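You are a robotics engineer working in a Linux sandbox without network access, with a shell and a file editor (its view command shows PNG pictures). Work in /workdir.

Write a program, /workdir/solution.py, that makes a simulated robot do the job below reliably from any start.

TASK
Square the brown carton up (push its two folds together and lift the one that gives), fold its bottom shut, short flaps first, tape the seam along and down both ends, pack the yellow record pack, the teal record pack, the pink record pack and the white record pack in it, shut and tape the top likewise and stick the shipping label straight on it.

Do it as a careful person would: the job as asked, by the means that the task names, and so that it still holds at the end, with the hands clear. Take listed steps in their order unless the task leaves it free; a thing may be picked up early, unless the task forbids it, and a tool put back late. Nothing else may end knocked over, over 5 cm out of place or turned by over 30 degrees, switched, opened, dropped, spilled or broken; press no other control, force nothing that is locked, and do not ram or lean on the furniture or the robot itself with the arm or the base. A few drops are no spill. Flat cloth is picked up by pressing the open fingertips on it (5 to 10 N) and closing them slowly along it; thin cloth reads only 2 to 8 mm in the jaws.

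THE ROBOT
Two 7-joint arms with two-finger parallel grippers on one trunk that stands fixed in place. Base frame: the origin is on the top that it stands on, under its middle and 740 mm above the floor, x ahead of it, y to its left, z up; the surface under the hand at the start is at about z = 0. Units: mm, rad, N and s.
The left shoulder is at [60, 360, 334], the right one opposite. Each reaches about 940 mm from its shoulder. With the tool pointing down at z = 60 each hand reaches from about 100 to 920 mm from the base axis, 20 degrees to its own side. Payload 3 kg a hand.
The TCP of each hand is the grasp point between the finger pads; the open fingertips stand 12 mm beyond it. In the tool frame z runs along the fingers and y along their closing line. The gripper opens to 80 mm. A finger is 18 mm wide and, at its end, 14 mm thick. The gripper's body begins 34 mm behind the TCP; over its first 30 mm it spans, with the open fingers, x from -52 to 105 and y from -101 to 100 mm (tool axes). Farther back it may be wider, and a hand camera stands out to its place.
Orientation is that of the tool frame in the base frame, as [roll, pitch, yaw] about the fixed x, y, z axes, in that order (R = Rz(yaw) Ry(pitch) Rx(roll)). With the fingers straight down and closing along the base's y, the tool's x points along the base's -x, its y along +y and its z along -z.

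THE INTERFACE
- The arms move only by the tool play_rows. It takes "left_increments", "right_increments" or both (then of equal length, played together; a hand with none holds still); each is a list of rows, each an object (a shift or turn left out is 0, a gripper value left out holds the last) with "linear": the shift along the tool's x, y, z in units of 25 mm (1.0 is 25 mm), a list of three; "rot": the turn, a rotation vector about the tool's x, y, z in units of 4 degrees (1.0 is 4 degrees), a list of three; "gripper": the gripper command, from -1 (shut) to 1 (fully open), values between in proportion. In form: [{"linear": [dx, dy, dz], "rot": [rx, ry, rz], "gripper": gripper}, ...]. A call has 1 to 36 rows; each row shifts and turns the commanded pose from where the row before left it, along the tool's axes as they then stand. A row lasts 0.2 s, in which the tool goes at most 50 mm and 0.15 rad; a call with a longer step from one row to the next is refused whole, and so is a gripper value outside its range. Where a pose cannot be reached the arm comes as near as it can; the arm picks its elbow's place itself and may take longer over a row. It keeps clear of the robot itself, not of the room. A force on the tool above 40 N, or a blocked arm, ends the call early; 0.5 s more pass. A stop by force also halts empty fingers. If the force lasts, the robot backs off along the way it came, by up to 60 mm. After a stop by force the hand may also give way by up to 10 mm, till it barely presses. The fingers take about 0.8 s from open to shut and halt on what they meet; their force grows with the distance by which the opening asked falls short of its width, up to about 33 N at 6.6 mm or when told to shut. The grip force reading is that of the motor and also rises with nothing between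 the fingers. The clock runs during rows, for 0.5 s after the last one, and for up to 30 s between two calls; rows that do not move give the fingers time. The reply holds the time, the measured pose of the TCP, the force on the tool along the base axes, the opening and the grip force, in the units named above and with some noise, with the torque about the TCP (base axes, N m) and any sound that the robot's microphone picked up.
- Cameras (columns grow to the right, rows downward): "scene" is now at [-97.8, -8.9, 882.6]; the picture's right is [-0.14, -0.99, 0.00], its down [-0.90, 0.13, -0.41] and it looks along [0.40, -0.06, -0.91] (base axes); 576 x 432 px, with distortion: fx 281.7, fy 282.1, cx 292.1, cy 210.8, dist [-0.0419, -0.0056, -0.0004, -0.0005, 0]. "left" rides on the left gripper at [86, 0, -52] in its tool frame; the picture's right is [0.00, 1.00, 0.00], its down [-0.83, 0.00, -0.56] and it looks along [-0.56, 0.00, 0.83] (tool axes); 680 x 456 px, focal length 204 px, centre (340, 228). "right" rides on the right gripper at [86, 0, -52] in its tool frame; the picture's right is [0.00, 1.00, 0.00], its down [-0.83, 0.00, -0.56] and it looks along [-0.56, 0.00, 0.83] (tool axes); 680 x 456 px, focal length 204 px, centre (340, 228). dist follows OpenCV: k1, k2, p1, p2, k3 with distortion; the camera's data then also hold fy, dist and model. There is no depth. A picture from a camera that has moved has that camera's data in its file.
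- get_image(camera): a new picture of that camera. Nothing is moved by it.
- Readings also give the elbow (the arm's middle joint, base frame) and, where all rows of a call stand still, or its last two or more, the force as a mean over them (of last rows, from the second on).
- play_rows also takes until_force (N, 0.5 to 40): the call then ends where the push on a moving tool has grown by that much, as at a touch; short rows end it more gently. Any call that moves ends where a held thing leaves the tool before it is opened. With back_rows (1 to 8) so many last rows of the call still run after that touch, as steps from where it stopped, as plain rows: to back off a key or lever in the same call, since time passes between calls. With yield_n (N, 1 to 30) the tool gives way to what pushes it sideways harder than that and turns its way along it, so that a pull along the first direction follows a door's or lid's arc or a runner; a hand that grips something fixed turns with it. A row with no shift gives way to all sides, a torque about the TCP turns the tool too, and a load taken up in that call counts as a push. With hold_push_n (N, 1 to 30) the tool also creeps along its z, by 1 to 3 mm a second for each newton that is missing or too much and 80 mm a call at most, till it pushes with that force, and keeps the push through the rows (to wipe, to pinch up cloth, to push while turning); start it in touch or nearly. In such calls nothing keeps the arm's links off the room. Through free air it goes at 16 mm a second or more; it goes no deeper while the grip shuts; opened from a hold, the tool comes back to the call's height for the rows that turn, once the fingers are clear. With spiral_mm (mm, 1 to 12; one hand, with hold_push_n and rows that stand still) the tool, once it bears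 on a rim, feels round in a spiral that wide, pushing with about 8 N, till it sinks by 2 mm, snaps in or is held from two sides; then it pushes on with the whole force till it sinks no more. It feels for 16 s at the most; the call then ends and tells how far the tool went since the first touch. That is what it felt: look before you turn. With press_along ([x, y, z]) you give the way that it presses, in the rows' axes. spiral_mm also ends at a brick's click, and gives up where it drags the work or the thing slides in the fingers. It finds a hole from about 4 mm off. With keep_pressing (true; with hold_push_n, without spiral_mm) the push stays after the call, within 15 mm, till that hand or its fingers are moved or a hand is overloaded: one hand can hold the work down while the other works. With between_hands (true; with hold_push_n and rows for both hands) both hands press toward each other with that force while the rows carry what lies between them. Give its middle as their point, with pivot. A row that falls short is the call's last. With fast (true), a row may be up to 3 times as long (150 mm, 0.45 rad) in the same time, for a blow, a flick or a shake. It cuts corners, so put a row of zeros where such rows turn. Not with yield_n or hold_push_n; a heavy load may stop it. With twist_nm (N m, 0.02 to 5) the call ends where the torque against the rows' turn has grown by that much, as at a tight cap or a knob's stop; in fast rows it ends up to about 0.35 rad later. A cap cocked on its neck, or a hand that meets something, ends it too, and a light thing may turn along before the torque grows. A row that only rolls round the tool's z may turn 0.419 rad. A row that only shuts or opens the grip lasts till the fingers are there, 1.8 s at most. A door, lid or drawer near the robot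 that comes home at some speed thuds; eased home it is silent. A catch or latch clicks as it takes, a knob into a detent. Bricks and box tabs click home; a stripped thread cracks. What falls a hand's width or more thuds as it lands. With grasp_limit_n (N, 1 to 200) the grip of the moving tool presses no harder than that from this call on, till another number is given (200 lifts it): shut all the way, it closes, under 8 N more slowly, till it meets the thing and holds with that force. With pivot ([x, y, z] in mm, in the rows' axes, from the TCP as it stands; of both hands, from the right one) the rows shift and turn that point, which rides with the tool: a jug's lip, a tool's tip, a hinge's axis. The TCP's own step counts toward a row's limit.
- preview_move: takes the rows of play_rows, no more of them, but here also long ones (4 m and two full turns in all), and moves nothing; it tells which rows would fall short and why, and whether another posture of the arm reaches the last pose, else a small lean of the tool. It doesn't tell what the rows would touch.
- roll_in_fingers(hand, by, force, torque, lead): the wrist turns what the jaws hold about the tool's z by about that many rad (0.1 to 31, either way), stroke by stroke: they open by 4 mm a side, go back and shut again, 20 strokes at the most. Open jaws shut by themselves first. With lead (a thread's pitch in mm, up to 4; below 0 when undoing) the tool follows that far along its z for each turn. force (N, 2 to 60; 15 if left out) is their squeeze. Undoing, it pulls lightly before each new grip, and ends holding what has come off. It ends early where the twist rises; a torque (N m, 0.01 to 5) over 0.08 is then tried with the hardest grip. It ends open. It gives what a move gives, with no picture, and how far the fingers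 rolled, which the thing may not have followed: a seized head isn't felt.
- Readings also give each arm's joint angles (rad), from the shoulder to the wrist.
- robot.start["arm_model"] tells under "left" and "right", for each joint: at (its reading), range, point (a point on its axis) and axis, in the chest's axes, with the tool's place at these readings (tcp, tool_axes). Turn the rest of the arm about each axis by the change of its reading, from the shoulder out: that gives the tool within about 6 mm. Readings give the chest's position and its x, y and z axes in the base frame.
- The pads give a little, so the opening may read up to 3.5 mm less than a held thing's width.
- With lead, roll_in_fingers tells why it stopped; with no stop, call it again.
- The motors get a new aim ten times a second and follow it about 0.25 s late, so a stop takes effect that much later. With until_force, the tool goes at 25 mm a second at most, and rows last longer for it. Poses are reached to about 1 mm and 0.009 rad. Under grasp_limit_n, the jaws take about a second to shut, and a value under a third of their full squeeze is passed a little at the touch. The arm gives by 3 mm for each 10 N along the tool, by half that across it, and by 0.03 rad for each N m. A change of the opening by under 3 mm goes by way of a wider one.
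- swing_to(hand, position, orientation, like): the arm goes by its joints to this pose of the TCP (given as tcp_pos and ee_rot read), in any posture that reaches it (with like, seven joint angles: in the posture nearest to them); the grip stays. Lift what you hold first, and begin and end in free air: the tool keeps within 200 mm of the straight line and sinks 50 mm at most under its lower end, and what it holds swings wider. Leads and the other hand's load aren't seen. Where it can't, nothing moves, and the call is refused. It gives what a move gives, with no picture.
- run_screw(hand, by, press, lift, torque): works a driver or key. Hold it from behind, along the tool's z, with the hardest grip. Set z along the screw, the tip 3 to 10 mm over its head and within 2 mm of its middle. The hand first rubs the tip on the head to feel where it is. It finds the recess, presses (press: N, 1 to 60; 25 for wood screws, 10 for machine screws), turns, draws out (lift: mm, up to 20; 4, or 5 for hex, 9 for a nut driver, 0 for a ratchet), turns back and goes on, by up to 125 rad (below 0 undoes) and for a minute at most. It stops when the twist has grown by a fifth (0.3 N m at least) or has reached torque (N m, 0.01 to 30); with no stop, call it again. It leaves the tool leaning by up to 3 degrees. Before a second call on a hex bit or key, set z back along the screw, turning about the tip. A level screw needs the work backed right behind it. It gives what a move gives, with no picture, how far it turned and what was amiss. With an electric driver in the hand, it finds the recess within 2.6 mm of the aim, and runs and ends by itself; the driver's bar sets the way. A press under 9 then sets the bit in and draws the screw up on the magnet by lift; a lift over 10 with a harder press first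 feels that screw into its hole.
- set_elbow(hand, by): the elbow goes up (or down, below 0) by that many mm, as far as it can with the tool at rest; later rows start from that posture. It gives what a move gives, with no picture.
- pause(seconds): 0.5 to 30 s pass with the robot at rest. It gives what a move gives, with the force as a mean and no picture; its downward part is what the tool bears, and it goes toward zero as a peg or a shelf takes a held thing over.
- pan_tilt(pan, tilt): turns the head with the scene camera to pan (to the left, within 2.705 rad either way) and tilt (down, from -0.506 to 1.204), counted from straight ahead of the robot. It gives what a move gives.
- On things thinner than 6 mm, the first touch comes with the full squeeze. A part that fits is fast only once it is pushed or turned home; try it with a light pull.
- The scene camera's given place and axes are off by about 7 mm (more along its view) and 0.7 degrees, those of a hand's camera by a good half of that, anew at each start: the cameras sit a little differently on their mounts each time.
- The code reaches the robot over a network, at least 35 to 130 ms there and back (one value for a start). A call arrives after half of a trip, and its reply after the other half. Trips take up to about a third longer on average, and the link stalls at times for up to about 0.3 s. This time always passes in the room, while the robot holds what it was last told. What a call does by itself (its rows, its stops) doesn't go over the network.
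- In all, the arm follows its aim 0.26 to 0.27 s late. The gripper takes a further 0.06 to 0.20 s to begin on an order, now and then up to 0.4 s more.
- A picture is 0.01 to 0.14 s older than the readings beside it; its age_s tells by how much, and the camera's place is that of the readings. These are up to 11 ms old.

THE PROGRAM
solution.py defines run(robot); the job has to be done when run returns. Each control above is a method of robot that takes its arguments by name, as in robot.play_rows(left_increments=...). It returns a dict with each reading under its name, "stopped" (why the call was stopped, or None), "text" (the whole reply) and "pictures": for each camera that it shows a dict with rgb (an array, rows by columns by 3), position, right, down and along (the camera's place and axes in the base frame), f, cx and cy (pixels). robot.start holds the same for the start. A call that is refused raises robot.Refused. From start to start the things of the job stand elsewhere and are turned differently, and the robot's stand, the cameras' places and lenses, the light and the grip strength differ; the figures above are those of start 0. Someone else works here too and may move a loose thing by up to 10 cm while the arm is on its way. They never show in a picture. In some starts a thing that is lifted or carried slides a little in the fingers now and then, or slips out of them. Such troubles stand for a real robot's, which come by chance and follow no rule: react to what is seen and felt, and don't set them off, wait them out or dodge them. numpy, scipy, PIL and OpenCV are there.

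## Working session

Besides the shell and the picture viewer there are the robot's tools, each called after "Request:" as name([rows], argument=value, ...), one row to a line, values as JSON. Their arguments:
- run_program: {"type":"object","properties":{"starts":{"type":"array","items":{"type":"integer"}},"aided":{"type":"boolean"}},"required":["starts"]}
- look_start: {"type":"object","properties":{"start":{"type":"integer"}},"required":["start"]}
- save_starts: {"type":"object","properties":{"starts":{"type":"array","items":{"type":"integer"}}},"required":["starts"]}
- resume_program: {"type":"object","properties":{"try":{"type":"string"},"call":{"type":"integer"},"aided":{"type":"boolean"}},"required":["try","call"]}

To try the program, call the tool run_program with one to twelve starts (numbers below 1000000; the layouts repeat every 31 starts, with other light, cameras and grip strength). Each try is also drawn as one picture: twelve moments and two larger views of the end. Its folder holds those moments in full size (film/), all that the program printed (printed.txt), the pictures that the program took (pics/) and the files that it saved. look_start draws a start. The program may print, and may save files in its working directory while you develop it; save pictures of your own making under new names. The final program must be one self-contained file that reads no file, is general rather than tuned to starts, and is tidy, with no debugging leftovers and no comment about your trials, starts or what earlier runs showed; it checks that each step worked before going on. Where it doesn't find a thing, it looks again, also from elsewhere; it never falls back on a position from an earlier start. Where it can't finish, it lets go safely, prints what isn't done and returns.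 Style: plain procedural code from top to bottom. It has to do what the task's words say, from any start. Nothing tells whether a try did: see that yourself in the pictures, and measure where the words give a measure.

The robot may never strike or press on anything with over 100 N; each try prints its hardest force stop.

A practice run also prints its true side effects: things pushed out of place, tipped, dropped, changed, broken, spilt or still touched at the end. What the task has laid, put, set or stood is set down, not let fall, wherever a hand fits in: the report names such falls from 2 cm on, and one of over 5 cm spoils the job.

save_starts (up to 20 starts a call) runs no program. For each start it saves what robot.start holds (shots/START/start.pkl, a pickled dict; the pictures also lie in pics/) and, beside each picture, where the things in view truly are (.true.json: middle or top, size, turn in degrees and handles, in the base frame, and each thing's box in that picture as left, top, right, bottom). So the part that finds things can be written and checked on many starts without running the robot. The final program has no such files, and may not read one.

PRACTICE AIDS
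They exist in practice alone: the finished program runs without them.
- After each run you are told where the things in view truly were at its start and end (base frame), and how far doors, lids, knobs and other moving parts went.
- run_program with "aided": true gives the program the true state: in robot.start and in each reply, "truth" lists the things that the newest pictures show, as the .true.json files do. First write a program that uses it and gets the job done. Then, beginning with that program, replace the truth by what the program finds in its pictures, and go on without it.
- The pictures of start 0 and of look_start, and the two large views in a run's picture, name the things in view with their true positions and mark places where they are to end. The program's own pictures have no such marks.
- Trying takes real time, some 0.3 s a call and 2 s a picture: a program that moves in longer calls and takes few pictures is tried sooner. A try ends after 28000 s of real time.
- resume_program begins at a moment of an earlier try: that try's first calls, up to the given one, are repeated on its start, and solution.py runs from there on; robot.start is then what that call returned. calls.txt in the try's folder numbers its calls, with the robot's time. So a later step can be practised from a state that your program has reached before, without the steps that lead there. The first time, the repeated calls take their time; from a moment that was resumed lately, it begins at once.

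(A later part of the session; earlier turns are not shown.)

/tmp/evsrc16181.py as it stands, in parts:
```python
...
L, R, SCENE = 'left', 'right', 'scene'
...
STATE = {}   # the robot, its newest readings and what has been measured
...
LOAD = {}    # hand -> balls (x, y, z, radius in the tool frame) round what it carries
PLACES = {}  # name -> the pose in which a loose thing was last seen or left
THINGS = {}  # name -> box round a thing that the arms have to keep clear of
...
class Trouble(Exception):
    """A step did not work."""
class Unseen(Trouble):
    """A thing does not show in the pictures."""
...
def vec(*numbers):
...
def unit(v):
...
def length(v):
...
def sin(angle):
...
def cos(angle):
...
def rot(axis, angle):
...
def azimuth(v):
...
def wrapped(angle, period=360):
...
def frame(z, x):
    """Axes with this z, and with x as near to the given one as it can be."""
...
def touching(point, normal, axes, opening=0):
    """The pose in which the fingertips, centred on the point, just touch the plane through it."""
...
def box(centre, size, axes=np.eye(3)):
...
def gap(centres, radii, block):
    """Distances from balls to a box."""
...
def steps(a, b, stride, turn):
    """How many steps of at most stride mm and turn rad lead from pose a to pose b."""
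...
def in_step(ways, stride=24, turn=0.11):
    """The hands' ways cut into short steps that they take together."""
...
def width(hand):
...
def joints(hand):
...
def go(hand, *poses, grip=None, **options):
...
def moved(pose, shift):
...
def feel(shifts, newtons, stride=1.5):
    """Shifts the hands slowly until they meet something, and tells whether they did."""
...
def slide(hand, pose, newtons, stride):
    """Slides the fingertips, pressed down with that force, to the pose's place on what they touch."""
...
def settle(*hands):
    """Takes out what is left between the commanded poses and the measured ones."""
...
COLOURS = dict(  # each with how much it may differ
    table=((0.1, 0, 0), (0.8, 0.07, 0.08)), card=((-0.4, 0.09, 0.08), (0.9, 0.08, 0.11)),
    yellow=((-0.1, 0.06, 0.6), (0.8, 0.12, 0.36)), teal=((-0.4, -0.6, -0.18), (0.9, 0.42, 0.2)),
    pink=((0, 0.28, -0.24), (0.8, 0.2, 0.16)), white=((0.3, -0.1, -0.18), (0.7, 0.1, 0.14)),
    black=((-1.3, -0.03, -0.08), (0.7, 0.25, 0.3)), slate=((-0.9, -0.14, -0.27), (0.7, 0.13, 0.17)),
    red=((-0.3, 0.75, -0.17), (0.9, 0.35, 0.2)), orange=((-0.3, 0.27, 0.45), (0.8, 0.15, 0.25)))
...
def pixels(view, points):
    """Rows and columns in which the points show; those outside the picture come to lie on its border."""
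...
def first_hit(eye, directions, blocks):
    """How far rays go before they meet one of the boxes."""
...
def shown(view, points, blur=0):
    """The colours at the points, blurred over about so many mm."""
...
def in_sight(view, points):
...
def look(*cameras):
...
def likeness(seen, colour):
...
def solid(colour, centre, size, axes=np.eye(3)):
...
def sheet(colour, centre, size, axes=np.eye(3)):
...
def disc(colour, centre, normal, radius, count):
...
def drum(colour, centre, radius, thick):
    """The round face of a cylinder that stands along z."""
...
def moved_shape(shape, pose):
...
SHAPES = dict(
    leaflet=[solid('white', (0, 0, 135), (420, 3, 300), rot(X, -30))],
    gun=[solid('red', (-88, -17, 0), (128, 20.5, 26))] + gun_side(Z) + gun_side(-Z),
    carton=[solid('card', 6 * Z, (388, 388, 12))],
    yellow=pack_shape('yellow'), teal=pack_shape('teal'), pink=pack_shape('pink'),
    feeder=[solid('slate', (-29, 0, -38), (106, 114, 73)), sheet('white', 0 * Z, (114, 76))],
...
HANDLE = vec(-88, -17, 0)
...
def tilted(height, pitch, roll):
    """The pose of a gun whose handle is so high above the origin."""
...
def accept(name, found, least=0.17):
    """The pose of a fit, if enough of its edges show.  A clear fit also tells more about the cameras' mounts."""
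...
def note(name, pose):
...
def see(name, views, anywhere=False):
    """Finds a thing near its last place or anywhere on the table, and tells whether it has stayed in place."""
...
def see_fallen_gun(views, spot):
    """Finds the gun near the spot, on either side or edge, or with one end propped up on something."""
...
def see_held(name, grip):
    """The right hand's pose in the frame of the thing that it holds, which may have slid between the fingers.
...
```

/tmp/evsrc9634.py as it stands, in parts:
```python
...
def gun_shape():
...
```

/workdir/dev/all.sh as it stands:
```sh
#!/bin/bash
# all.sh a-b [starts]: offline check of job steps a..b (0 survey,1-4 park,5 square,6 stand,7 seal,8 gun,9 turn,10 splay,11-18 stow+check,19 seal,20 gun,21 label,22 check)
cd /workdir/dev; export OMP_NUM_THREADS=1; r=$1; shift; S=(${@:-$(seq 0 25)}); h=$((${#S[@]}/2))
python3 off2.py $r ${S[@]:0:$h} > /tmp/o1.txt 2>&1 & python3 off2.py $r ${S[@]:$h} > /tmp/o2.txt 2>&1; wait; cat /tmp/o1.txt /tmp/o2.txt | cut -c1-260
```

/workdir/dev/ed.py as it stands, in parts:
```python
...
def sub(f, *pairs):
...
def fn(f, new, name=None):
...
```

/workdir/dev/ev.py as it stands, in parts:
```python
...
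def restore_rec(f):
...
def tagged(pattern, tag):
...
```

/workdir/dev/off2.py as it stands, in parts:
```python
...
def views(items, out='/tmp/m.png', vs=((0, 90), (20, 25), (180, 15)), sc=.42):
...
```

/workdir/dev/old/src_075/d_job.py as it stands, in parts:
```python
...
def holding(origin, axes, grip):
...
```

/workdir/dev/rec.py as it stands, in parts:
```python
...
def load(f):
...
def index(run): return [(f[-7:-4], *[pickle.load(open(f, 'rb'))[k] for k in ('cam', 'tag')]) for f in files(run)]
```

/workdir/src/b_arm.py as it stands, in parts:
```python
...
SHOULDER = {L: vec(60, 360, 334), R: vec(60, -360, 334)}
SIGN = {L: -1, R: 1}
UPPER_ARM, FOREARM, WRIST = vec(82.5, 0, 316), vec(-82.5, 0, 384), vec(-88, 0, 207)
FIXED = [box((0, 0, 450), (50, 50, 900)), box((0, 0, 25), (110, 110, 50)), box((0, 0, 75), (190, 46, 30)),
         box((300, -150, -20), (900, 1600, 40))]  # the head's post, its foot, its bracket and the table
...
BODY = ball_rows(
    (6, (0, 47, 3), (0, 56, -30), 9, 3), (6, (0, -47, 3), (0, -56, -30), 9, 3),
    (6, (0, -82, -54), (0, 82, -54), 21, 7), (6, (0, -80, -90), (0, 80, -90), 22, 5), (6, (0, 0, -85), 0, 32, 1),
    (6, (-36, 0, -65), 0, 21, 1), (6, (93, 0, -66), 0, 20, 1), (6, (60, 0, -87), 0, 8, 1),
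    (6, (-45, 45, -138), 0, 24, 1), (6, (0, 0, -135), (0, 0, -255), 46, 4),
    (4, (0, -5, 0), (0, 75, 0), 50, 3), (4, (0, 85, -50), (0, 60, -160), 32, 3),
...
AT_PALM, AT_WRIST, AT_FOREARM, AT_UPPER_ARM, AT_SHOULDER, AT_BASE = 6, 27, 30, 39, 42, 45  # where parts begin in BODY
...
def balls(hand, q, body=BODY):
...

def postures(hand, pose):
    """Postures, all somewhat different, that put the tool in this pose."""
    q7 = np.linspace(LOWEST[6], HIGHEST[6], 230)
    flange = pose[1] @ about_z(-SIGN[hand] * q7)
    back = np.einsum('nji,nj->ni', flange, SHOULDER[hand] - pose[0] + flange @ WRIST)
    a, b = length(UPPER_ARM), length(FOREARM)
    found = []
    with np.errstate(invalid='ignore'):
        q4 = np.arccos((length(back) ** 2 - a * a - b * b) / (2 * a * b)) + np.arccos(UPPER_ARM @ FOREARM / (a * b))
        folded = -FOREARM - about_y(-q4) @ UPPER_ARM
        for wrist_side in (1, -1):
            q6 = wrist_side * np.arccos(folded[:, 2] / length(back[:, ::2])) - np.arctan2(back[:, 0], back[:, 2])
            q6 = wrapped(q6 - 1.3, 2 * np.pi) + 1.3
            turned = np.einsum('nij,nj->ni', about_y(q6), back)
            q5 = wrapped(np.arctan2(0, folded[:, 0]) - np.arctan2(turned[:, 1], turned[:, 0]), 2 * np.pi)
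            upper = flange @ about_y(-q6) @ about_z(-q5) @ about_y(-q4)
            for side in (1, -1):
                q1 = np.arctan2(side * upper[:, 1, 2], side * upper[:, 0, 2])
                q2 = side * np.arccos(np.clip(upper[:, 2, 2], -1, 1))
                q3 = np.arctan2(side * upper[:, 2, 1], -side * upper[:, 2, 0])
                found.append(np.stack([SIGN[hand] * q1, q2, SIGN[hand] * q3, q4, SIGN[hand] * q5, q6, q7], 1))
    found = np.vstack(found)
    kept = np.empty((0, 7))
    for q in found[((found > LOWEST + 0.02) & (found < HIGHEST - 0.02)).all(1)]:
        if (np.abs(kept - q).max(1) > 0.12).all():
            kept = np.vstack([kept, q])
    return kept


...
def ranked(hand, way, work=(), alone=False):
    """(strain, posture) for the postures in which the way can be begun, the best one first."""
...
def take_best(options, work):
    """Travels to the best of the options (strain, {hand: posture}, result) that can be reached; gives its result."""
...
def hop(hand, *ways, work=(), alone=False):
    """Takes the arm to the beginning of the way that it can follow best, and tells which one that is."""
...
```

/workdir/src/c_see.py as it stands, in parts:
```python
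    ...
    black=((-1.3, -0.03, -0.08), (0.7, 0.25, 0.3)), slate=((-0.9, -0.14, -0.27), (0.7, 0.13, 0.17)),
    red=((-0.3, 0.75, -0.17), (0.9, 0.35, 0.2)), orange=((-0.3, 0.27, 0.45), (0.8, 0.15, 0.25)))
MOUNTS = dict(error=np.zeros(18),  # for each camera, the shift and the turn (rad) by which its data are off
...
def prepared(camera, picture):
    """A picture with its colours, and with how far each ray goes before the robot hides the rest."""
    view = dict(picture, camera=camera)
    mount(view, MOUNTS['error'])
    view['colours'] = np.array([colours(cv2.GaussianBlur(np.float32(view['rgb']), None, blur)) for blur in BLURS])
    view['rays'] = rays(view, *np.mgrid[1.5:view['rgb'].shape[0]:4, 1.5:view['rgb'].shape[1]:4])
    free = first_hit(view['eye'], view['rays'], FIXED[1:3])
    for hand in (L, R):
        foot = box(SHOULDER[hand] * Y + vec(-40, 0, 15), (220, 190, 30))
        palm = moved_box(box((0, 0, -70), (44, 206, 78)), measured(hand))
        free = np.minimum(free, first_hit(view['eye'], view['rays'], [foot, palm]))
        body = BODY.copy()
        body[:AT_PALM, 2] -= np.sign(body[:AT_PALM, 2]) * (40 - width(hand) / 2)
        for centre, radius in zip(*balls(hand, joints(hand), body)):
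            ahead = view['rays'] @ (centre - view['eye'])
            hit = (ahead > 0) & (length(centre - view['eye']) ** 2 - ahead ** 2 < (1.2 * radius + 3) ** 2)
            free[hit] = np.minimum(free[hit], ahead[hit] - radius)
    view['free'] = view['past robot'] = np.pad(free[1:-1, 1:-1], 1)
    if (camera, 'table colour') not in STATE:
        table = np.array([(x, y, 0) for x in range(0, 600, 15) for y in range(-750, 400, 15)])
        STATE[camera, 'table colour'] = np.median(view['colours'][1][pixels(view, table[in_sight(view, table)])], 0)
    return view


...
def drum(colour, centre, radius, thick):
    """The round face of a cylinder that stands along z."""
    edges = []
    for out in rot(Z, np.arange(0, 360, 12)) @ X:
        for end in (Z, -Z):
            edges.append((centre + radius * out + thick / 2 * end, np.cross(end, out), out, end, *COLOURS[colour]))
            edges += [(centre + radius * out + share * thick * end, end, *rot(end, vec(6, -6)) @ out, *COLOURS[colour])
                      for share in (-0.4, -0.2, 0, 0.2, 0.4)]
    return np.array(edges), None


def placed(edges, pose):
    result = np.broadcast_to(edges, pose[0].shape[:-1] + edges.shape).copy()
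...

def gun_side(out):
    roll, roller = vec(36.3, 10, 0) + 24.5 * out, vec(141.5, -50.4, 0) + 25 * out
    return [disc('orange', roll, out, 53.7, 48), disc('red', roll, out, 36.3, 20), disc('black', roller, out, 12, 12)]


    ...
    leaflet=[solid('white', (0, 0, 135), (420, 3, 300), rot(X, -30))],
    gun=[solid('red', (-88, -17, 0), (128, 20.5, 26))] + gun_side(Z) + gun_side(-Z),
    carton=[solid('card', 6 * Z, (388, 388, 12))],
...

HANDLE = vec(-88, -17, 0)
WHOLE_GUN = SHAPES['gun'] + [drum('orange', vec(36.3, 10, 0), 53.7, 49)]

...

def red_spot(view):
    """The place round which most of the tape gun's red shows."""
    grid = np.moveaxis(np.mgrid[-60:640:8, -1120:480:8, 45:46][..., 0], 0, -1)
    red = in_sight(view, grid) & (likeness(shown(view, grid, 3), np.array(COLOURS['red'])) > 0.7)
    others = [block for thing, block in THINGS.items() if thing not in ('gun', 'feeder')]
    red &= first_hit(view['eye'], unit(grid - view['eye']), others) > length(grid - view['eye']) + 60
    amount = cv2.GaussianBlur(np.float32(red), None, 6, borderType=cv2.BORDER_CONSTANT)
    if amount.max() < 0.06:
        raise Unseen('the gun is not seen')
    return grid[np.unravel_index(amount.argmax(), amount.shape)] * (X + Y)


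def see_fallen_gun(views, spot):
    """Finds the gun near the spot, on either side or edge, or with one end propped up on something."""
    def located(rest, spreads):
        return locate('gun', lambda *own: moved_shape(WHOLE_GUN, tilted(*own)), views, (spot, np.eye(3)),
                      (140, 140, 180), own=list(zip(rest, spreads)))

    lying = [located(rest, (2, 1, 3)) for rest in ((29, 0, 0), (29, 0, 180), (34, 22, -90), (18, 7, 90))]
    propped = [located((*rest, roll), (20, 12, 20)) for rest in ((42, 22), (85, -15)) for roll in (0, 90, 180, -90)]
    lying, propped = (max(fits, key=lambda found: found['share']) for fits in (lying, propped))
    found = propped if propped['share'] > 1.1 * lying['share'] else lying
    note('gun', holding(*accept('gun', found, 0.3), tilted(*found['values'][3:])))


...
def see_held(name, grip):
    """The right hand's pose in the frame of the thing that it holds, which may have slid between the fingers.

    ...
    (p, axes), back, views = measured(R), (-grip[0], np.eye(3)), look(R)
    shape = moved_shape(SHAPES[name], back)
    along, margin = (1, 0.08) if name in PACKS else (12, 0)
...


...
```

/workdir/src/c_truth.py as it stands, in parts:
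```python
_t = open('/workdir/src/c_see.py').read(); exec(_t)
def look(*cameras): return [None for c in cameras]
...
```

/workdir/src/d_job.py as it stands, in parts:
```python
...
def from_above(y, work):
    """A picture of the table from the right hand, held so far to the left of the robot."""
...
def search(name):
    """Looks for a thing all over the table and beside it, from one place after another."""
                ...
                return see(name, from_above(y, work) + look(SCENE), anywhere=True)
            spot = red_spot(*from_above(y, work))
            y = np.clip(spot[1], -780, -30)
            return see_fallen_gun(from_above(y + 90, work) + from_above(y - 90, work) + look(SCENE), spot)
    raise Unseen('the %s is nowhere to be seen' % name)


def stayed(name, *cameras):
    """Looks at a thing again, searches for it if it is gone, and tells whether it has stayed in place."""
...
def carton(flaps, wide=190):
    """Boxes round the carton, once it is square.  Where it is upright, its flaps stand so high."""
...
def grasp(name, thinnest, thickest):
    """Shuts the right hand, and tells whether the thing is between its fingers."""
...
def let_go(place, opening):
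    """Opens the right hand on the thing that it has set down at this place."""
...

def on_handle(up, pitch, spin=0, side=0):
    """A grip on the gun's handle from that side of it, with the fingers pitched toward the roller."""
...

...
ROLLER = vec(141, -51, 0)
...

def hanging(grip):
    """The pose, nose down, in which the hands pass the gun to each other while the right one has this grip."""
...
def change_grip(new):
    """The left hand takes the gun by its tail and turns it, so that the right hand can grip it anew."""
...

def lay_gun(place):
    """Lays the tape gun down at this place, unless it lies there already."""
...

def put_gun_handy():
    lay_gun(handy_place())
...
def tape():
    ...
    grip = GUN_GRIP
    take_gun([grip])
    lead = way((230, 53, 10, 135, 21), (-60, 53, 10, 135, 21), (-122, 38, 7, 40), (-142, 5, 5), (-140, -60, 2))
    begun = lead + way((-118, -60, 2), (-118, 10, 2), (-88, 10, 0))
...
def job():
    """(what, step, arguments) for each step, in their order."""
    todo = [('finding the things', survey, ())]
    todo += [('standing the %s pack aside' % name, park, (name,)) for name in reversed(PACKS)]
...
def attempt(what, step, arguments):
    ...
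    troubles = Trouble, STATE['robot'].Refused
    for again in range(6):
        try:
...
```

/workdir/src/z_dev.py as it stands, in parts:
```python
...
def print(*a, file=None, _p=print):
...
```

```bash
cd /workdir/dev; cat > _e.py <<'EOF'
from ed import *
sub('b_arm','''def postures(hand, pose):''','''def opened(opening):
    """The arm's balls with the fingers opened so wide."""
    body = BODY.copy()
    body[:AT_PALM, 2] -= np.sign(body[:AT_PALM, 2]) * (40 - opening / 2)
    return body


def postures(hand, pose):''',
'''SIGN = {L: -1, R: 1}
''','''FOOT = {hand: box((-40, SHOULDER[hand][1], 15), (220, 190, 30)) for hand in (L, R)}
SIGN = {L: -1, R: 1}
''')
sub('c_see','''        foot = box(SHOULDER[hand] * Y + vec(-40, 0, 15), (220, 190, 30))
''','','''[foot, palm]))
        body = BODY.copy()
        body[:AT_PALM, 2] -= np.sign(body[:AT_PALM, 2]) * (40 - width(hand) / 2)
        for centre, radius in zip(*balls(hand, joints(hand), body)):''','''[FOOT[hand], palm]))
        for centre, radius in zip(*balls(hand, joints(hand), opened(width(hand)))):''',
'''def gun_side(out):
    roll, roller = vec(36.3, 10, 0) + 24.5 * out, vec(141.5, -50.4, 0) + 25 * out
''','''HANDLE, ROLL, ROLLER = vec(-88, -17, 0), vec(36.3, 10, 0), vec(141.3, -50.7, 0)  # the middles of the tape gun's parts


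def gun_side(out):
    roll, roller = ROLL + 24.5 * out, ROLLER + 25 * out
''','''HANDLE = vec(-88, -17, 0)
WHOLE_GUN = SHAPES['gun'] + [drum('orange', vec(36.3, 10, 0), 53.7, 49)]''','''WHOLE_GUN = SHAPES['gun'] + [drum('orange', ROLL, 53.7, 49)]''')
s=open('/workdir/src/d_job.py').read()
a=s.index('def on_handle('); b=s.index('def hanging(')
s=s[:a]+'''def on_handle(up, pitch, spin=0, side=0, back=0):
    """A grip on the gun's handle from that side of it, with the fingers pitched toward the roller."""
    axes = rot(X, side) @ rot(Y, -pitch) @ frame(-Z, X) @ rot(Z, spin)
    return HANDLE + (46 - back) * X + up * rot(X, side) @ Z, axes


def grips_from(*sides):
    return [on_handle(2 + max(pitch - 15, 0) / 3, pitch, spin, side, back) for back in (0, 25) for side in sides
            for pitch, spin in ((5, 0), (30, 0), (-15, 180), (-3, 180))]


GUN_GRIP = on_handle(7, 33)
CARRYING_GRIPS = [on_handle(2, 10), GUN_GRIP, on_handle(2, -15, 180)]
PASSING = vec(340, -190, 380)  # where the handle is when the hands pass the gun to each other
GUN_BALLS = np.array([(138, -48, 15, 20), (138, -48, -15, 20), (105, -30, 0, 32), (-90, -17, 0, 20), (-140, -17, 0, 20)]
                     + [(36 + 26 * cos(a), 9 + 26 * sin(a), 0, 33) for a in range(0, 360, 60)])


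def hold_gun(grip):
    STATE['held'] = 'gun', grip
    LOAD[R] = np.column_stack([(GUN_BALLS[:, :3] - grip[0]) @ grip[1], GUN_BALLS[:, 3]])


def room_for(body, way):
    """How near the balls, which ride along the way, come to anything on the table but the gun."""
    centres = np.array([p + body[:, -4:-1] @ axes.T for p, axes in in_step({R: way})[R]])
    blocks = [block for name, block in THINGS.items() if name != 'gun'] + carton(92) + FIXED[:3] + [FOOT[R]]
    return min(gap(centres, body[:, -1], block).min() for block in blocks)


def at_gun(place, grip, *ups):
    """The hand's poses so far over the gun; they lean and keep away from the arm's base where that is close."""
    p, axes = holding(*place, grip)
    close = np.clip(235 - length((p - SHOULDER[R])[:2]), 0, 38) / 40
    away = axes[:, 1] * np.sign(axes[:, 1] @ (p - SHOULDER[R]))
    outward = rot(np.cross(Z, away), 22 * close)
    return [(p + outward @ (up * Z + 0.6 * close * max(up - 30, 0) * away), outward @ axes) for up in ups]


def take_gun(grips, up=100, onward=lambda grip: []):
    """Lifts the tape gun with the one of the grips that suits the onward way best, and tells whether any did."""
    def way(grip, *ups):
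        return at_gun(PLACES['gun'], grip, *ups)

    def clear(grip):
        return way(grip, 0)[0][1][2, 2] < -0.6 and room_for(opened(46)[:AT_FOREARM], way(grip, 0, 70)) > 0

    for _ in range(5):
        options = [(cost, {R: q}, grip) for grip in filter(clear, grips) for top in (70, 55)
                   for cost, q in ranked(R, way(grip, top, 30, 0, 30, up) + onward(grip), carton(60)) if cost < 1.2]
        if not options:
            return False
        grip = take_best(options, carton(60))
        go(R, grip=46)
        if not stayed('gun', R):
            continue
        go(R, *way(grip, 35))
        settle(R)
        go(R, *way(grip, 0), stride=12, retries=1)
        if grasp('gun', 15, 32):
            off = (STATE['held'][1][0] - grip[0]) @ grip[1]
            hold_gun((grip[0] + grip[1] @ (off * (X + Z)), grip[1]))
            go(R, *way(grip, 30, up), stride=25)
            return True
        go(R, *way(grip, 70), grip=46)
    raise Trouble('the tape gun cannot be gripped')


def drag_gun(goal):
    """Drags the tape gun by its roll toward the goal, to where there is more room for the hand round its handle."""
    def on_roll(place, spin, lean):
        return touching(place[0] + place[1] @ ROLL + 25 * Z, Z,
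                        frame(-Z, rot(Z, spin) @ place[1][:, 0]) @ rot(Y, lean))

    def drawback(place):
        pose = holding(place[0] * (X + Y) + 29 * Z, frame(Z, place[1][:, 0]), on_handle(2, 10, back=12))
        tight = max(30 - room_for(opened(46)[:AT_FOREARM], [pose]), 300 - length((pose[0] - SHOULDER[R])[:2]), 0)
        return 8 * tight + length(place[0] - goal[0]) + 150 * length(place[1][:, 0] - goal[1][:, 0])

    now = origin, axes = PLACES['gun']
    least = min(room_for(GUN_BALLS, [now]) - 3, 5)
    places = [(origin + (axes - rot(Z, turn) @ axes) @ ROLL + vec(x, y, 0), rot(Z, turn) @ axes)
              for x in range(-120, 121, 40) for y in range(-120, 121, 40) for turn in range(-60, 61, 20) if x or y]
    place = next((place for place in sorted(places, key=drawback) if room_for(GUN_BALLS, [now, place]) > least), None)
    if place is None:
        raise Trouble('the tape gun is hemmed in')
    ways = [[on_roll(moved(pose, up * Z), spin, lean) for pose, up in ((now, 60), (now, 0), (place, 0), (place, 60))]
            for spin in range(0, 360, 30) for lean in (-25, 0, 25)]
    way = ways[hop(R, *ways, work=carton(92))]
    go(R, moved(way[1], 20 * Z), grip=60, rest=2)
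    if not feel({R: -35 * Z}, 3):
        raise Trouble('the tape gun is not under the hand')
    del THINGS['gun']
    for pose in way[1:3]:
        slide(R, pose, 12, 12)
    go(R, way[3])
    note('gun', place)
    search('gun')


'''+s[b:]
a=s.index('def lay_gun('); b=s.index('def put_gun_handy(')
s=s[:a]+'''def fetch_gun(place):
    """Picks the tape gun up, however it lies, with a grip in which it can be laid down at this place.

    Tells whether it has also been carried there, as it is where the straight way is free.
    """
    def way(grip):
        return at_gun(place, grip, up, 30, 0, 30, 70)

    for _ in range(5):
        for up in (30, 100):
            free = room_for(GUN_BALLS, [moved(PLACES['gun'], up * Z), moved(place, up * Z)]) > 10
            if free and PLACES['gun'][1][2, 2] > 0.9 and take_gun(CARRYING_GRIPS, up, way):
                go(R, way(STATE['held'][1])[0], stride=25, turn=0.1)
                return True
        grips = [grip for grip in grips_from(0) if ranked(R, way(grip))[0][0] < 1]
        if take_gun(grips):
            return False
        if grips and PLACES['gun'][1][2, 2] < 0.85 and take_gun(grips_from(0, 90, 180, -90)):
            change_grip(grips[0])
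            return False
        drag_gun(place)
    raise Trouble('the hand does not get at the tape gun')


def lay_gun(place):
    """Lays the tape gun down at this place, unless it lies there already."""
    if R not in LOAD and steps(place, PLACES['gun'], 15, 0.15) == 1:
        return
    if R in LOAD or not fetch_gun(place):
        hop(R, at_gun(place, STATE['held'][1], 100, 30, 0, 30, 70), work=carton(92))
    grip = STATE['held'][1]
    go(R, *at_gun(place, see_held('gun', grip), 25), stride=15)
    if not feel({R: -35 * Z}, 2.5, 1):
        raise Trouble('the tape gun does not meet the table')
    let_go(place, 50)
    go(R, *at_gun(place, grip, 30, 70), stride=20)
    see('gun', look(R))


def handy_place():
    """A place beside the label feeder where the arm easily gets at the gun with the grip for taping."""
    places = [(vec(STATE['table'][0] - 487, y, 29), rot(Z, 22)) for y in range(-655, -760, -20)]
    return max(places, key=lambda place: gap(place[0] + GUN_BALLS[:, :3] @ place[1].T, GUN_BALLS[:, 3],
                                             THINGS['feeder']).min().clip(max=20))


'''+s[b:]
open('/workdir/src/d_job.py','w').write(s)
sub('d_job','''    take_gun([grip])
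''','''    if not take_gun([grip]):
        raise Trouble('the tape gun does not lie handy')
''',"todo = [('finding the things', survey, ())]","todo = [('finding the things', survey, ()), ('laying the tape gun ready', put_gun_handy, ())]",
"for again in range(6):","for again in range(8):")
EOF
python3 _e.py; grep -n "over_gun\|cramped" ../src/*.py; rm -rf /tmp/snap_old; cp -r /tmp/snap /tmp/snap_old; time ./all.sh 0-9
```

```text
Still running in the background as job /tmp/bash_jobs.1000/4180b22745c5 (pid 16311).
```

```bash
cat /tmp/o1.txt /tmp/o2.txt | cut -c1-250; ls -lt /tmp/snap | head -5; uptime
```

```text
7 t504 cpu49 stand_up/carry/hop_both:c1.48 | stand_up:r-leaflet=6
total 3952
-rw-r--r-- 1 agent agent 4823 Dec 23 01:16 10_10.pkl
-rw-r--r-- 1 agent agent 4823 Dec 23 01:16 23_10.pkl
-rw-r--r-- 1 agent agent 5156 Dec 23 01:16 23_9.pkl
-rw-r--r-- 1 agent agent 5156 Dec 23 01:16 10_9.pkl
 01:16:15 up 12:30,  0 users,  load average: 2.16, 1.97, 2.31
```

```bash
cd /workdir/dev; export OMP_NUM_THREADS=1; for n in 0 2 13 18 20 25; do echo "== $n"; grep -E "DROP|FOUND|TRUE|FAILED" ../runs/077_start$n/log.txt | tail -3| cut -c1-220; done; cat > /tmp/t.py <<'EOF'
exec(open('ev.py').read())
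s=open('/workdir/src/c_see.py').read(); s=s[s.index('def red_spot'):s.index('def see_fallen_gun')]
exec(s.replace("if amount.max() < 0.06:","STATE['a']=amount.max()\n    if 0:"))
for n in (0,2,13,18,20,25):
    out=[]
    for f in tagged('077_start%d'%n,'look_again/search')[-24:]:
        r,v=restore_rec(f)
        if r['cam']=='scene': out.append('|'); continue
        p=red_spot(v); out.append('%s:y%d %.2f(%d,%d)'%(f[-7:-4],v['eye'][1],STATE['a'],*p[:2]))
    print(n,*out[:12])
EOF
python3 - < /tmp/t.py
```

```text
== 0
FOUND [ 518. -328.   97.] -1 tilt 72 [ 423. -332.  105.]
TRUE #236 [349.0, -333.0, 72.0] -179.0 90 [[436.0, -331.0, 109.0]] fresh
FAILED Trouble('no posture of the arms reaches there') ['run', 'put_gun_handy', 'lay_gun', 'take_gun', 'take_best', 'take_best']
== 2
DROP [ 255. -600.  191.] gz [-0.7 -0.2  0.7]
TRUE #228 [196.0, -620.0, 49.0] 107.0 90 [[222.0, -710.0, 32.0]] fresh
FAILED Unseen('the gun is nowhere to be seen') ['run', 'look_again', 'search']
== 13
DROP [ 372. -259.  438.] gz [ 0.9 -0.3  0.3]
TRUE #186 [432.0, -134.0, 58.0] -100.0 90 [[448.0, -40.0, 61.0]] 
FAILED Unseen('the gun is nowhere to be seen') ['run', 'look_again', 'search']
== 18
DROP [ 326. -565.  377.] gz [-0.7 -0.6 -0.4]
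TRUE #269 [180.0, -447.0, 27.0] 69.0 176 [[130.0, -528.0, 21.0]] fresh
FAILED Unseen('the gun is nowhere to be seen') ['run', 'look_again', 'search']
== 20
DROP [  47. -749.  260.] gz [-0.8  0.6  0.1]
TRUE #249 [109.0, -661.0, 87.0] 51.0 90 [[78.0, -699.0, 168.0]] fresh
FAILED Unseen('the gun is nowhere to be seen') ['run', 'look_again', 'search']
== 25
DROP [ 116. -788.  195.] gz [-0.6  0.8  0.2]
TRUE #217 [156.0, -748.0, 87.0] 49.0 90 [[124.0, -785.0, 168.0]] fresh
FAILED Unseen('the gun is nowhere to be seen') ['run', 'look_again', 'search']
0 213:y-637 0.31(364,-208) 216:y-115 0.27(372,-392) 218:y-295 0.25(372,-344) | 221:y-397 0.28(364,-304) 223:y-211 0.29(380,-368) 225:y-392 0.28(364,-312) | 228:y-847 0.00(-60,-1120) 231:y-167 0.16(404,-352) 233:y-258 0.12(396,-336) 235:y-439 0.04(388,-320)
2 191:y-641 0.21(220,-696) 193:y-607 0.20(220,-696) 195:y-788 0.22(220,-696) | 198:y-402 0.17(220,-696) 200:y-608 0.20(220,-696) 202:y-787 0.21(220,-696) | 205:y-851 0.22(220,-696) 207:y-606 0.20(220,-696) 209:y-788 0.22(220,-696) |
13 177:y-638 0.00(-60,-1120) 179:y-399 0.01(436,-64) 181:y-848 0.00(-60,-1120) 184:y-168 0.02(436,-88) 186:y61 0.00(-60,-1120)
18 233:y-640 0.08(132,-544) 235:y-455 0.12(140,-520) 237:y-635 0.08(132,-544) | 240:y-401 0.11(132,-528) 242:y-439 0.12(140,-528) 244:y-619 0.10(132,-544) | 247:y-851 0.11(140,-528) 249:y-438 0.11(140,-528) 251:y-619 0.09(132,-544) |
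20 208:y-645 0.32(-4,-704) 210:y-619 0.33(-4,-720) 212:y-799 0.31(-4,-640) | 215:y-405 0.34(-4,-808) 218:y-695 0.32(-4,-688) 220:y-875 0.30(-4,-608) | 223:y-855 0.29(-4,-616) 225:y-531 0.32(-4,-752) 227:y-711 0.32(-4,-680) |
25 176:y-641 0.37(12,-872) 178:y-691 0.39(4,-848) 180:y-871 0.38(12,-744) | 184:y-401 0.36(44,-952) 187:y-691 0.39(12,-848) 189:y-871 0.36(12,-744) | 192:y-851 0.38(12,-752) 194:y-663 0.38(12,-856) 196:y-843 0.38(12,-760) |
```

```bash
cd /workdir/dev; export OMP_NUM_THREADS=1; for n in 2:196 18:238 0:226; do echo "== $n"; grep "see#${n#*:} " ../runs/077_start${n%:*}/log.txt | awk '{$1="";$2="";print}' | sort -t h -k2 -n -r | head -4; done; python3 show.py 3 0.62 077_start2 193 195 077_start18 235 237 077_start0 225 077_start20 210; cat /tmp/o1.txt /tmp/o2.txt | cut -c1-250
```

```text
== 2:196
  [ 225. -703.] 119 sh25 [ 5. -7. 119. 57. -11. 106.]
  [ 219. -704.] 106 sh24 [ -1. -8. 106. 36. 22. -93.]
  [ 219. -704.] 106 sh24 [ -1. -8. 106. 34. 22. -92.]
  [ 221. -706.] 108 sh21 [ 1. -10. 108. 43. 31. 96.]
== 18:238
  [ 134. -523.] 70 sh18 [ 2. 21. 70. 29. 0. 181.]
  [ 136. -525.] 71 sh16 [ 4. 19. 71. 34. -1. 184.]
  [ 130. -522.] 67 sh14 [ -2. 22. 67. 18. 9. 179.]
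  [ 137. -526.] 47 sh13 [ 5. 18. 47. 29. 0. 1.]
== 0:226
  [ 381. -348.] 170 sh17 [ 17. -44. 170. 121. -15. 140.]
  [ 377. -354.] 176 sh16 [ 13. -50. 176. 93. -5. 83.]
  [ 369. -359.] 173 sh16 [ 5. -55. 173. 65. 7. 83.]
  [ 332. -357.] 175 sh14 [-32. -53. 175. 56. 16. -88.]
7 t504 cpu49 stand_up/carry/hop_both:c1.48 | stand_up:r-leaflet=6
```

View /tmp/m.png

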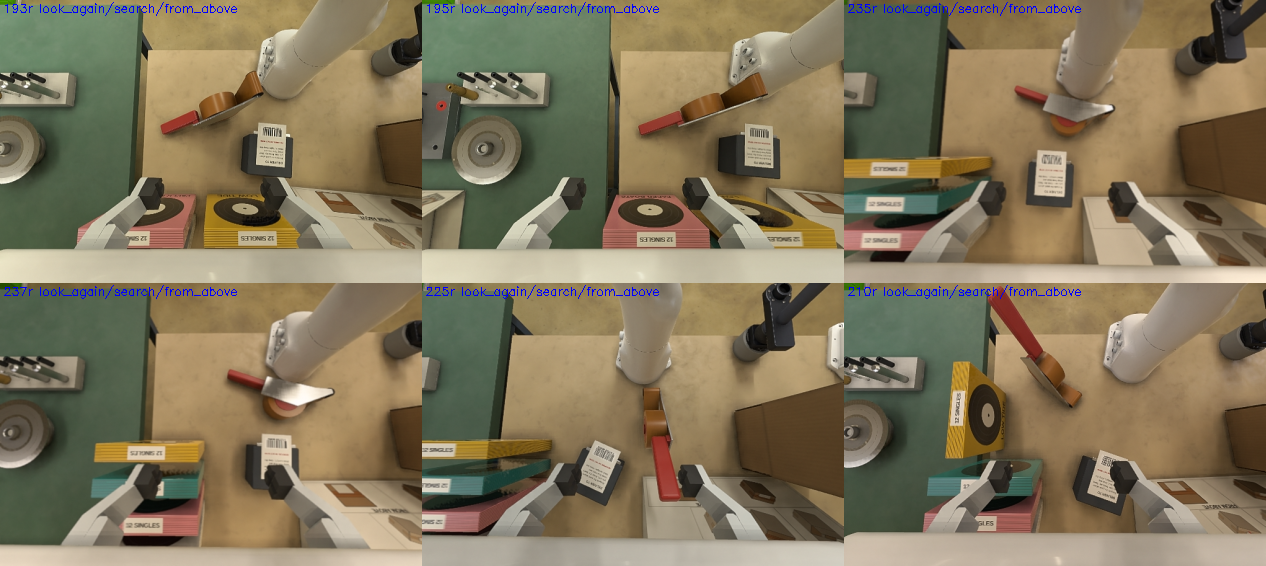

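```bash
cd /workdir/dev; export OMP_NUM_THREADS=1; cat > /tmp/t.py <<'EOF'
exec(open('ev.py').read())
ims=[]
def rect(f,pose,z):
    r,v=restore_rec(f)
    g=np.stack(np.meshgrid(np.arange(-170,170,.55),np.arange(80,-80,-.55),[z]),-1)[:,:,0]
    im=v['rgb'][pixels(v,pose[0]+g@pose[1].T)][:,:,::-1].copy()
    for x in range(-150,151,50):
        for y in (-50,0,50): cv2.circle(im,(int((x+170)/.55),int((80-y)/.55)),2,(255,0,0),-1)
    ims.append(im)
P=lambda x,y,a,*t: holding(vec(x,y,0),rot(Z,a),tilted(*t))
rect('/workdir/runs/077_start18/rec_235.pkl',P(134,-523,69,22,3,180),-29)
rect('/workdir/runs/077_start2/rec_193.pkl',P(219,-704,106,34,22,-90),-27)
rect('/workdir/runs/078_start157/rec_576.pkl',(vec(361,-552,29),rot(Z,-159)),-26)
rect('/workdir/runs/078_start157/rec_572.pkl',(vec(361,-552,29),rot(Z,-159)),25)
cv2.imwrite('/tmp/m.png',np.vstack([np.hstack(ims[:2]),np.hstack(ims[2:])]))
EOF
python3 - < /tmp/t.py; cat /tmp/o1.txt /tmp/o2.txt | cut -c1-250
```

```text
7 t504 cpu49 stand_up/carry/hop_both:c1.48 | stand_up:r-leaflet=6
```

View /tmp/m.png

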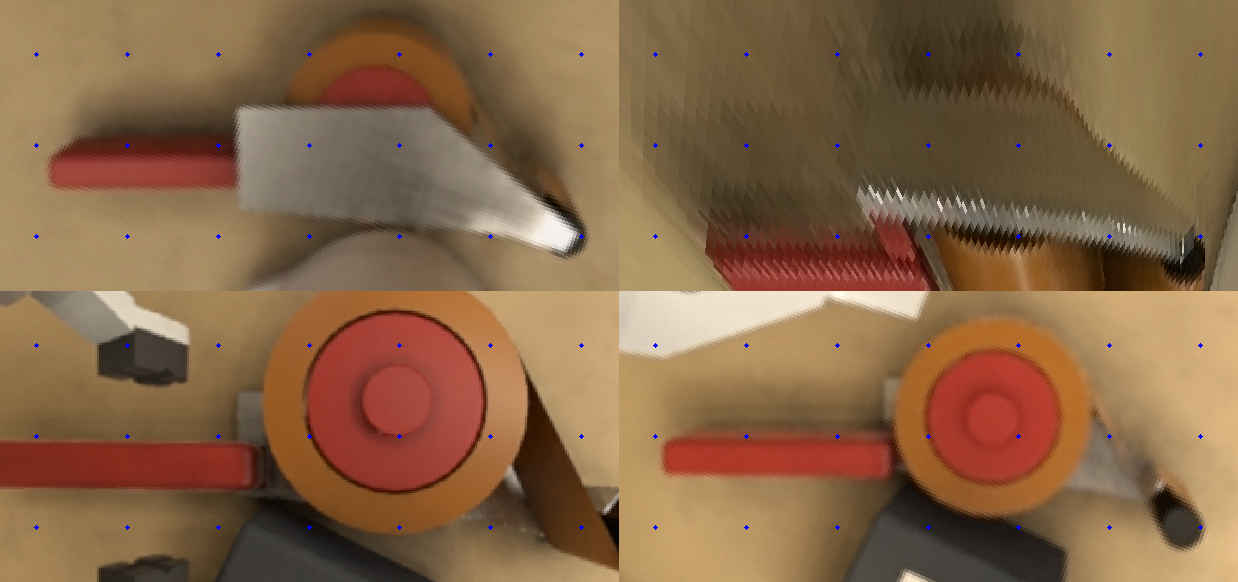

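```bash
cd /workdir/dev; export OMP_NUM_THREADS=1; cat > _e.py <<'EOF'
from ed import *
fn('c_see','''def gun_shape():
    """The tape gun's handle and the face of its roll, and then its other parts."""
    hidden = [disc(colour, ROLL - 24.5 * Z, -Z, radius, 30)[0] for colour, radius in (('orange', 53.7), ('red', 36.3))]
    return [solid('red', tuple(HANDLE), (128, 20.5, 26)), disc('orange', ROLL + 24.5 * Z, Z, 53.7, 48),
            disc('red', ROLL + 24.5 * Z, Z, 36.3, 20), disc('black', ROLLER + 25 * Z, Z, 12, 12),
            drum('orange', ROLL, 53.7, 49), solid('orange', (124, -12, 0), (84, 1, 48), rot(Z, -50)),
            sheet('steel', (12, -8, -29), (107, 55), rot(X, 180)),
            *((edges[edges[:, 0, 1] > 20], box((30, -10, -28), (140, 56, 2))) for edges in hidden)]
''','gun_side')
sub('c_see',"gun=[solid('red', (-88, -17, 0), (128, 20.5, 26))] + gun_side(Z) + gun_side(-Z),","gun=gun_shape(),",
'''WHOLE_GUN = SHAPES['gun'] + [drum('orange', ROLL, 53.7, 49)]


''','',
'''    return np.array(edges), None


def placed''','''    return np.array(edges), box(centre, (1.5 * radius, 1.5 * radius, thick))


def placed''',
"orange=((-0.3, 0.27, 0.45), (0.8, 0.15, 0.25)))","orange=((-0.3, 0.27, 0.45), (0.8, 0.15, 0.25)),\n    steel=((-0.1, -0.12, -0.22), (1.2, 0.12, 0.16)))",
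"shape = moved_shape(SHAPES[name], back)","shape = moved_shape(SHAPES[name][:4], back)")
fn('c_see','''def tilted(lift, pitch, roll):
    """The pose of a gun with its handle over the origin and its lowest point so high above it."""
    axes = rot(Y, -pitch) @ rot(X, roll)
    lowest = min((edges[:, 0] @ axes[2]).min() for edges, _ in SHAPES['gun'])
    return (lift - lowest) * Z - axes @ HANDLE * (X + Y), axes
''')
fn('c_see','''def red_ray(view):
    """The camera's place, and the way from there to where most of the tape gun's red shows."""
    ways = np.moveaxis(np.mgrid[-160:640:8, -1120:480:8, 45:46][..., 0], 0, -1) - view['eye']
    red = in_sight(view, view['eye'] + ways)
    red &= likeness(shown(view, view['eye'] + ways, 3), np.array(COLOURS['red'])) > 0.7
    others = [block for thing, block in THINGS.items() if thing not in ('gun', 'feeder', 'leaflet')]
    red &= first_hit(view['eye'], unit(ways), others) > length(ways) + 60
    amount = cv2.GaussianBlur(np.float32(red), None, 6, borderType=cv2.BORDER_CONSTANT)
    if amount.max() < 0.05:
        raise Unseen('the gun is not seen')
    return view['eye'], ways[np.unravel_index(amount.argmax(), amount.shape)]
''','red_spot')
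fn('c_see','''def see_fallen_gun(views):
    """Finds the gun on either side or edge, with an end propped up, or on top of something."""
    def located(rest, spreads):
        spot = eye + way * (holding(*tilted(*rest), (HANDLE, np.eye(3)))[0] - eye)[2] / way[2]
        return locate('gun', lambda *own: moved_shape(SHAPES['gun'], tilted(*own)), views,
                      (spot * (X + Y), np.eye(3)), (130, 130, 180), own=list(zip(rest, spreads)))

    eye, way = red_ray(views[0])
    tops = [0, 75] + [STATE['rim'][0][2] + 30] if 'rim' in STATE else [0]
    lying = [located((lift, 0, 0), (2 + lift / 15, 1 + lift / 30, 2 + lift / 30)) for lift in tops]
    others = [located((0, pitch, roll), (5, 7, 14)) for pitch in (-50, -33, -16, 3, 22) for roll in (0, 90, 180, -90)]
    lying, found = (max(fits, key=lambda found: found['share']) for fits in (lying, others))
    found = found if found['share'] > 1.1 * lying['share'] else lying
    note('gun', holding(*accept('gun', found, 0.22), tilted(*found['values'][3:])))
''')
sub('d_job','''            spot = red_spot(*from_above(y, work))
            y = np.clip(spot[1], -780, -30)
            return see_fallen_gun(from_above(y + 90, work) + from_above(y - 90, work) + look(SCENE), spot)
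''','''            y = np.clip(sum(red_ray(*from_above(y, work)))[1], -780, -30)
            return see_fallen_gun(from_above(y + 90, work) + from_above(y - 90, work) + look(SCENE))
''','''for back in (0, 25) for side in sides
''','''for side in sides
            for back in ((24,) if side else (0, 24))''')
sub('d_job','''(0, 24))            for pitch''','''(0, 24)) for pitch''')
EOF
python3 _e.py; cat > fg.py <<'EOF'
"""fg.py PATTERN..: replays see_fallen_gun on the first look of each search, against the truth"""
exec(open('ev.py').read())
_l=locate; S=[]
def locate(*a,**k):
    b=_l(*a,**k); S.append(b); return b
for run in [d.split('/')[-1] for a in sys.argv[1:] for d in sorted(glob.glob('/workdir/runs/'+a))]:
    F=tagged(run,'/search'); last=None
    for i,f in enumerate(F):
        r=pickle.load(open(f,'rb'))
        if r['cam']!='scene' or i<2: continue
        t=r['known'].get('red tape gun')
        key=t and tuple(np.round(np.array(t['centre'])/30))
        if t and key==last: continue
        last=key
        V=[restore_rec(g)[1] for g in F[i-2:i+1]]; S.clear(); t0=time.time()
        try: see_fallen_gun(V); o,A=PLACES['gun']; res='%s %d tilt%d'%((o+A@vec(-94,-17,0)).round(),azimuth(A[:,0]),np.degrees(np.arccos(A[2,2].clip(-1,1))))
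        except Unseen: res='UNSEEN'
        S.sort(key=lambda b:-b['share']); top=[]
        for b in S:
            if all(abs(wrapped(b['values'][2]-c['values'][2]))>20 or abs(wrapped(b['values'][5]-c['values'][5]))>45 for c in top): top.append(b)
        print(run[4:],f[-7:-4],res,'TRUE',t and (t['handles'][0],t['yaw'],t['tilt']),*['sh%d%s'%(100*b['share'],b['values'][2:].round().astype(int).tolist()) for b in top[:2]],'%ds'%(time.time()-t0),flush=True)
EOF
cat /tmp/o1.txt /tmp/o2.txt | cut -c1-250; python3 fg.py '077_start?' > /tmp/t.txt & sleep 20; python3 fg.py '077_start??' 078_start157 > /tmp/t2.txt; wait; cat /tmp/t.txt /tmp/t2.txt | sed 's/\.0//g'
```

```text
7 t504 cpu49 stand_up/carry/hop_both:c1.48 | stand_up:r-leaflet=6
start0 219 [ 363. -332.  163.] -178 tilt93 TRUE ([366, -333, 160], -179, 90) sh31[182, 2, -42, -94] sh19[180, 2, -26, 94] 48s
start0 236 [ 423. -333.  100.] -3 tilt75 TRUE ([436, -331, 109], -179, 90) sh38[-3, 0, -7, -75] sh32[0, 80, 3, 6] 45s
start1 193 [ 350. -389.   28.] -153 tilt0 TRUE ([349, -390, 29], -153, 0) sh42[-153, -1, 1, 0] sh24[27, 1, -1, 181] 45s
start2 196 [ 220. -708.   33.] 107 tilt92 TRUE ([222, -710, 32], 107, 90) sh28[108, 1, 22, -93] sh18[109, 2, 26, 98] 51s
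start3 190 [ 268. -716.   41.] 73 tilt25 TRUE ([267, -715, 42], 73, 26) sh41[73, 5, 24, 7] sh20[73, -4, 23, -76] 41s
start3 235 [ 329. -726.   40.] 92 tilt23 TRUE ([328, -726, 40], 92, 24) sh44[92, 5, 24, 1] sh18[91, 0, 3, 181] 45s
start5 186 [  64. -679.   29.] -25 tilt0 TRUE ([64, -679, 29], -26, 0) sh31[-25, 0, 0, 0] sh14[80, 0, -16, 183] 47s
start5 233 [ 262. -381.   92.] 74 tilt25 TRUE ([262, -381, 93], 74, 26) sh40[74, -2, -18, -18] sh20[72, 2, -3, -85] 46s
start7 204 [ 389. -410.   29.] 110 tilt1 TRUE ([389, -410, 29], 111, 0) sh50[111, -2, 0, -3] sh19[130, -1, -2, 179] 41s
start10 209 [ 288. -746.   29.] 81 tilt0 TRUE ([289, -746, 29], 81, 0) sh40[81, 0, 1, 0] sh16[82, 0, 2, 85] 45s
start18 238 [ 130. -526.   23.] 68 tilt171 TRUE ([130, -528, 21], 69, 176) sh24[68, -2, 5, 187] sh10[41, -3, 3, 0] 49s
start20 213 [  78. -700.  169.] 51 tilt91 TRUE ([78, -699, 168], 51, 90) sh29[52, 0, -48, -93] sh16[56, -5, -49, 85] 51s
start25 181 [ 123. -785.  170.] 48 tilt96 TRUE ([124, -785, 168], 49, 90) sh27[49, -2, -49, -99] sh14[41, -2, -39, -8] 44s
start157 424 [ 109. -679.   29.] 9 tilt0 TRUE None sh35[9, -1, 0, 0] sh14[31, -1, 9, 187] 47s
start157 495 [  70. -744.   29.] 7 tilt0 TRUE None sh30[7, -2, -1, 1] sh13[83, -1, -15, 181] 47s
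start157 573 [ 444. -502.   29.] -158 tilt0 TRUE None sh42[-159, -2, 0, -1] sh34[116, -4, -5, -2] 38s
```

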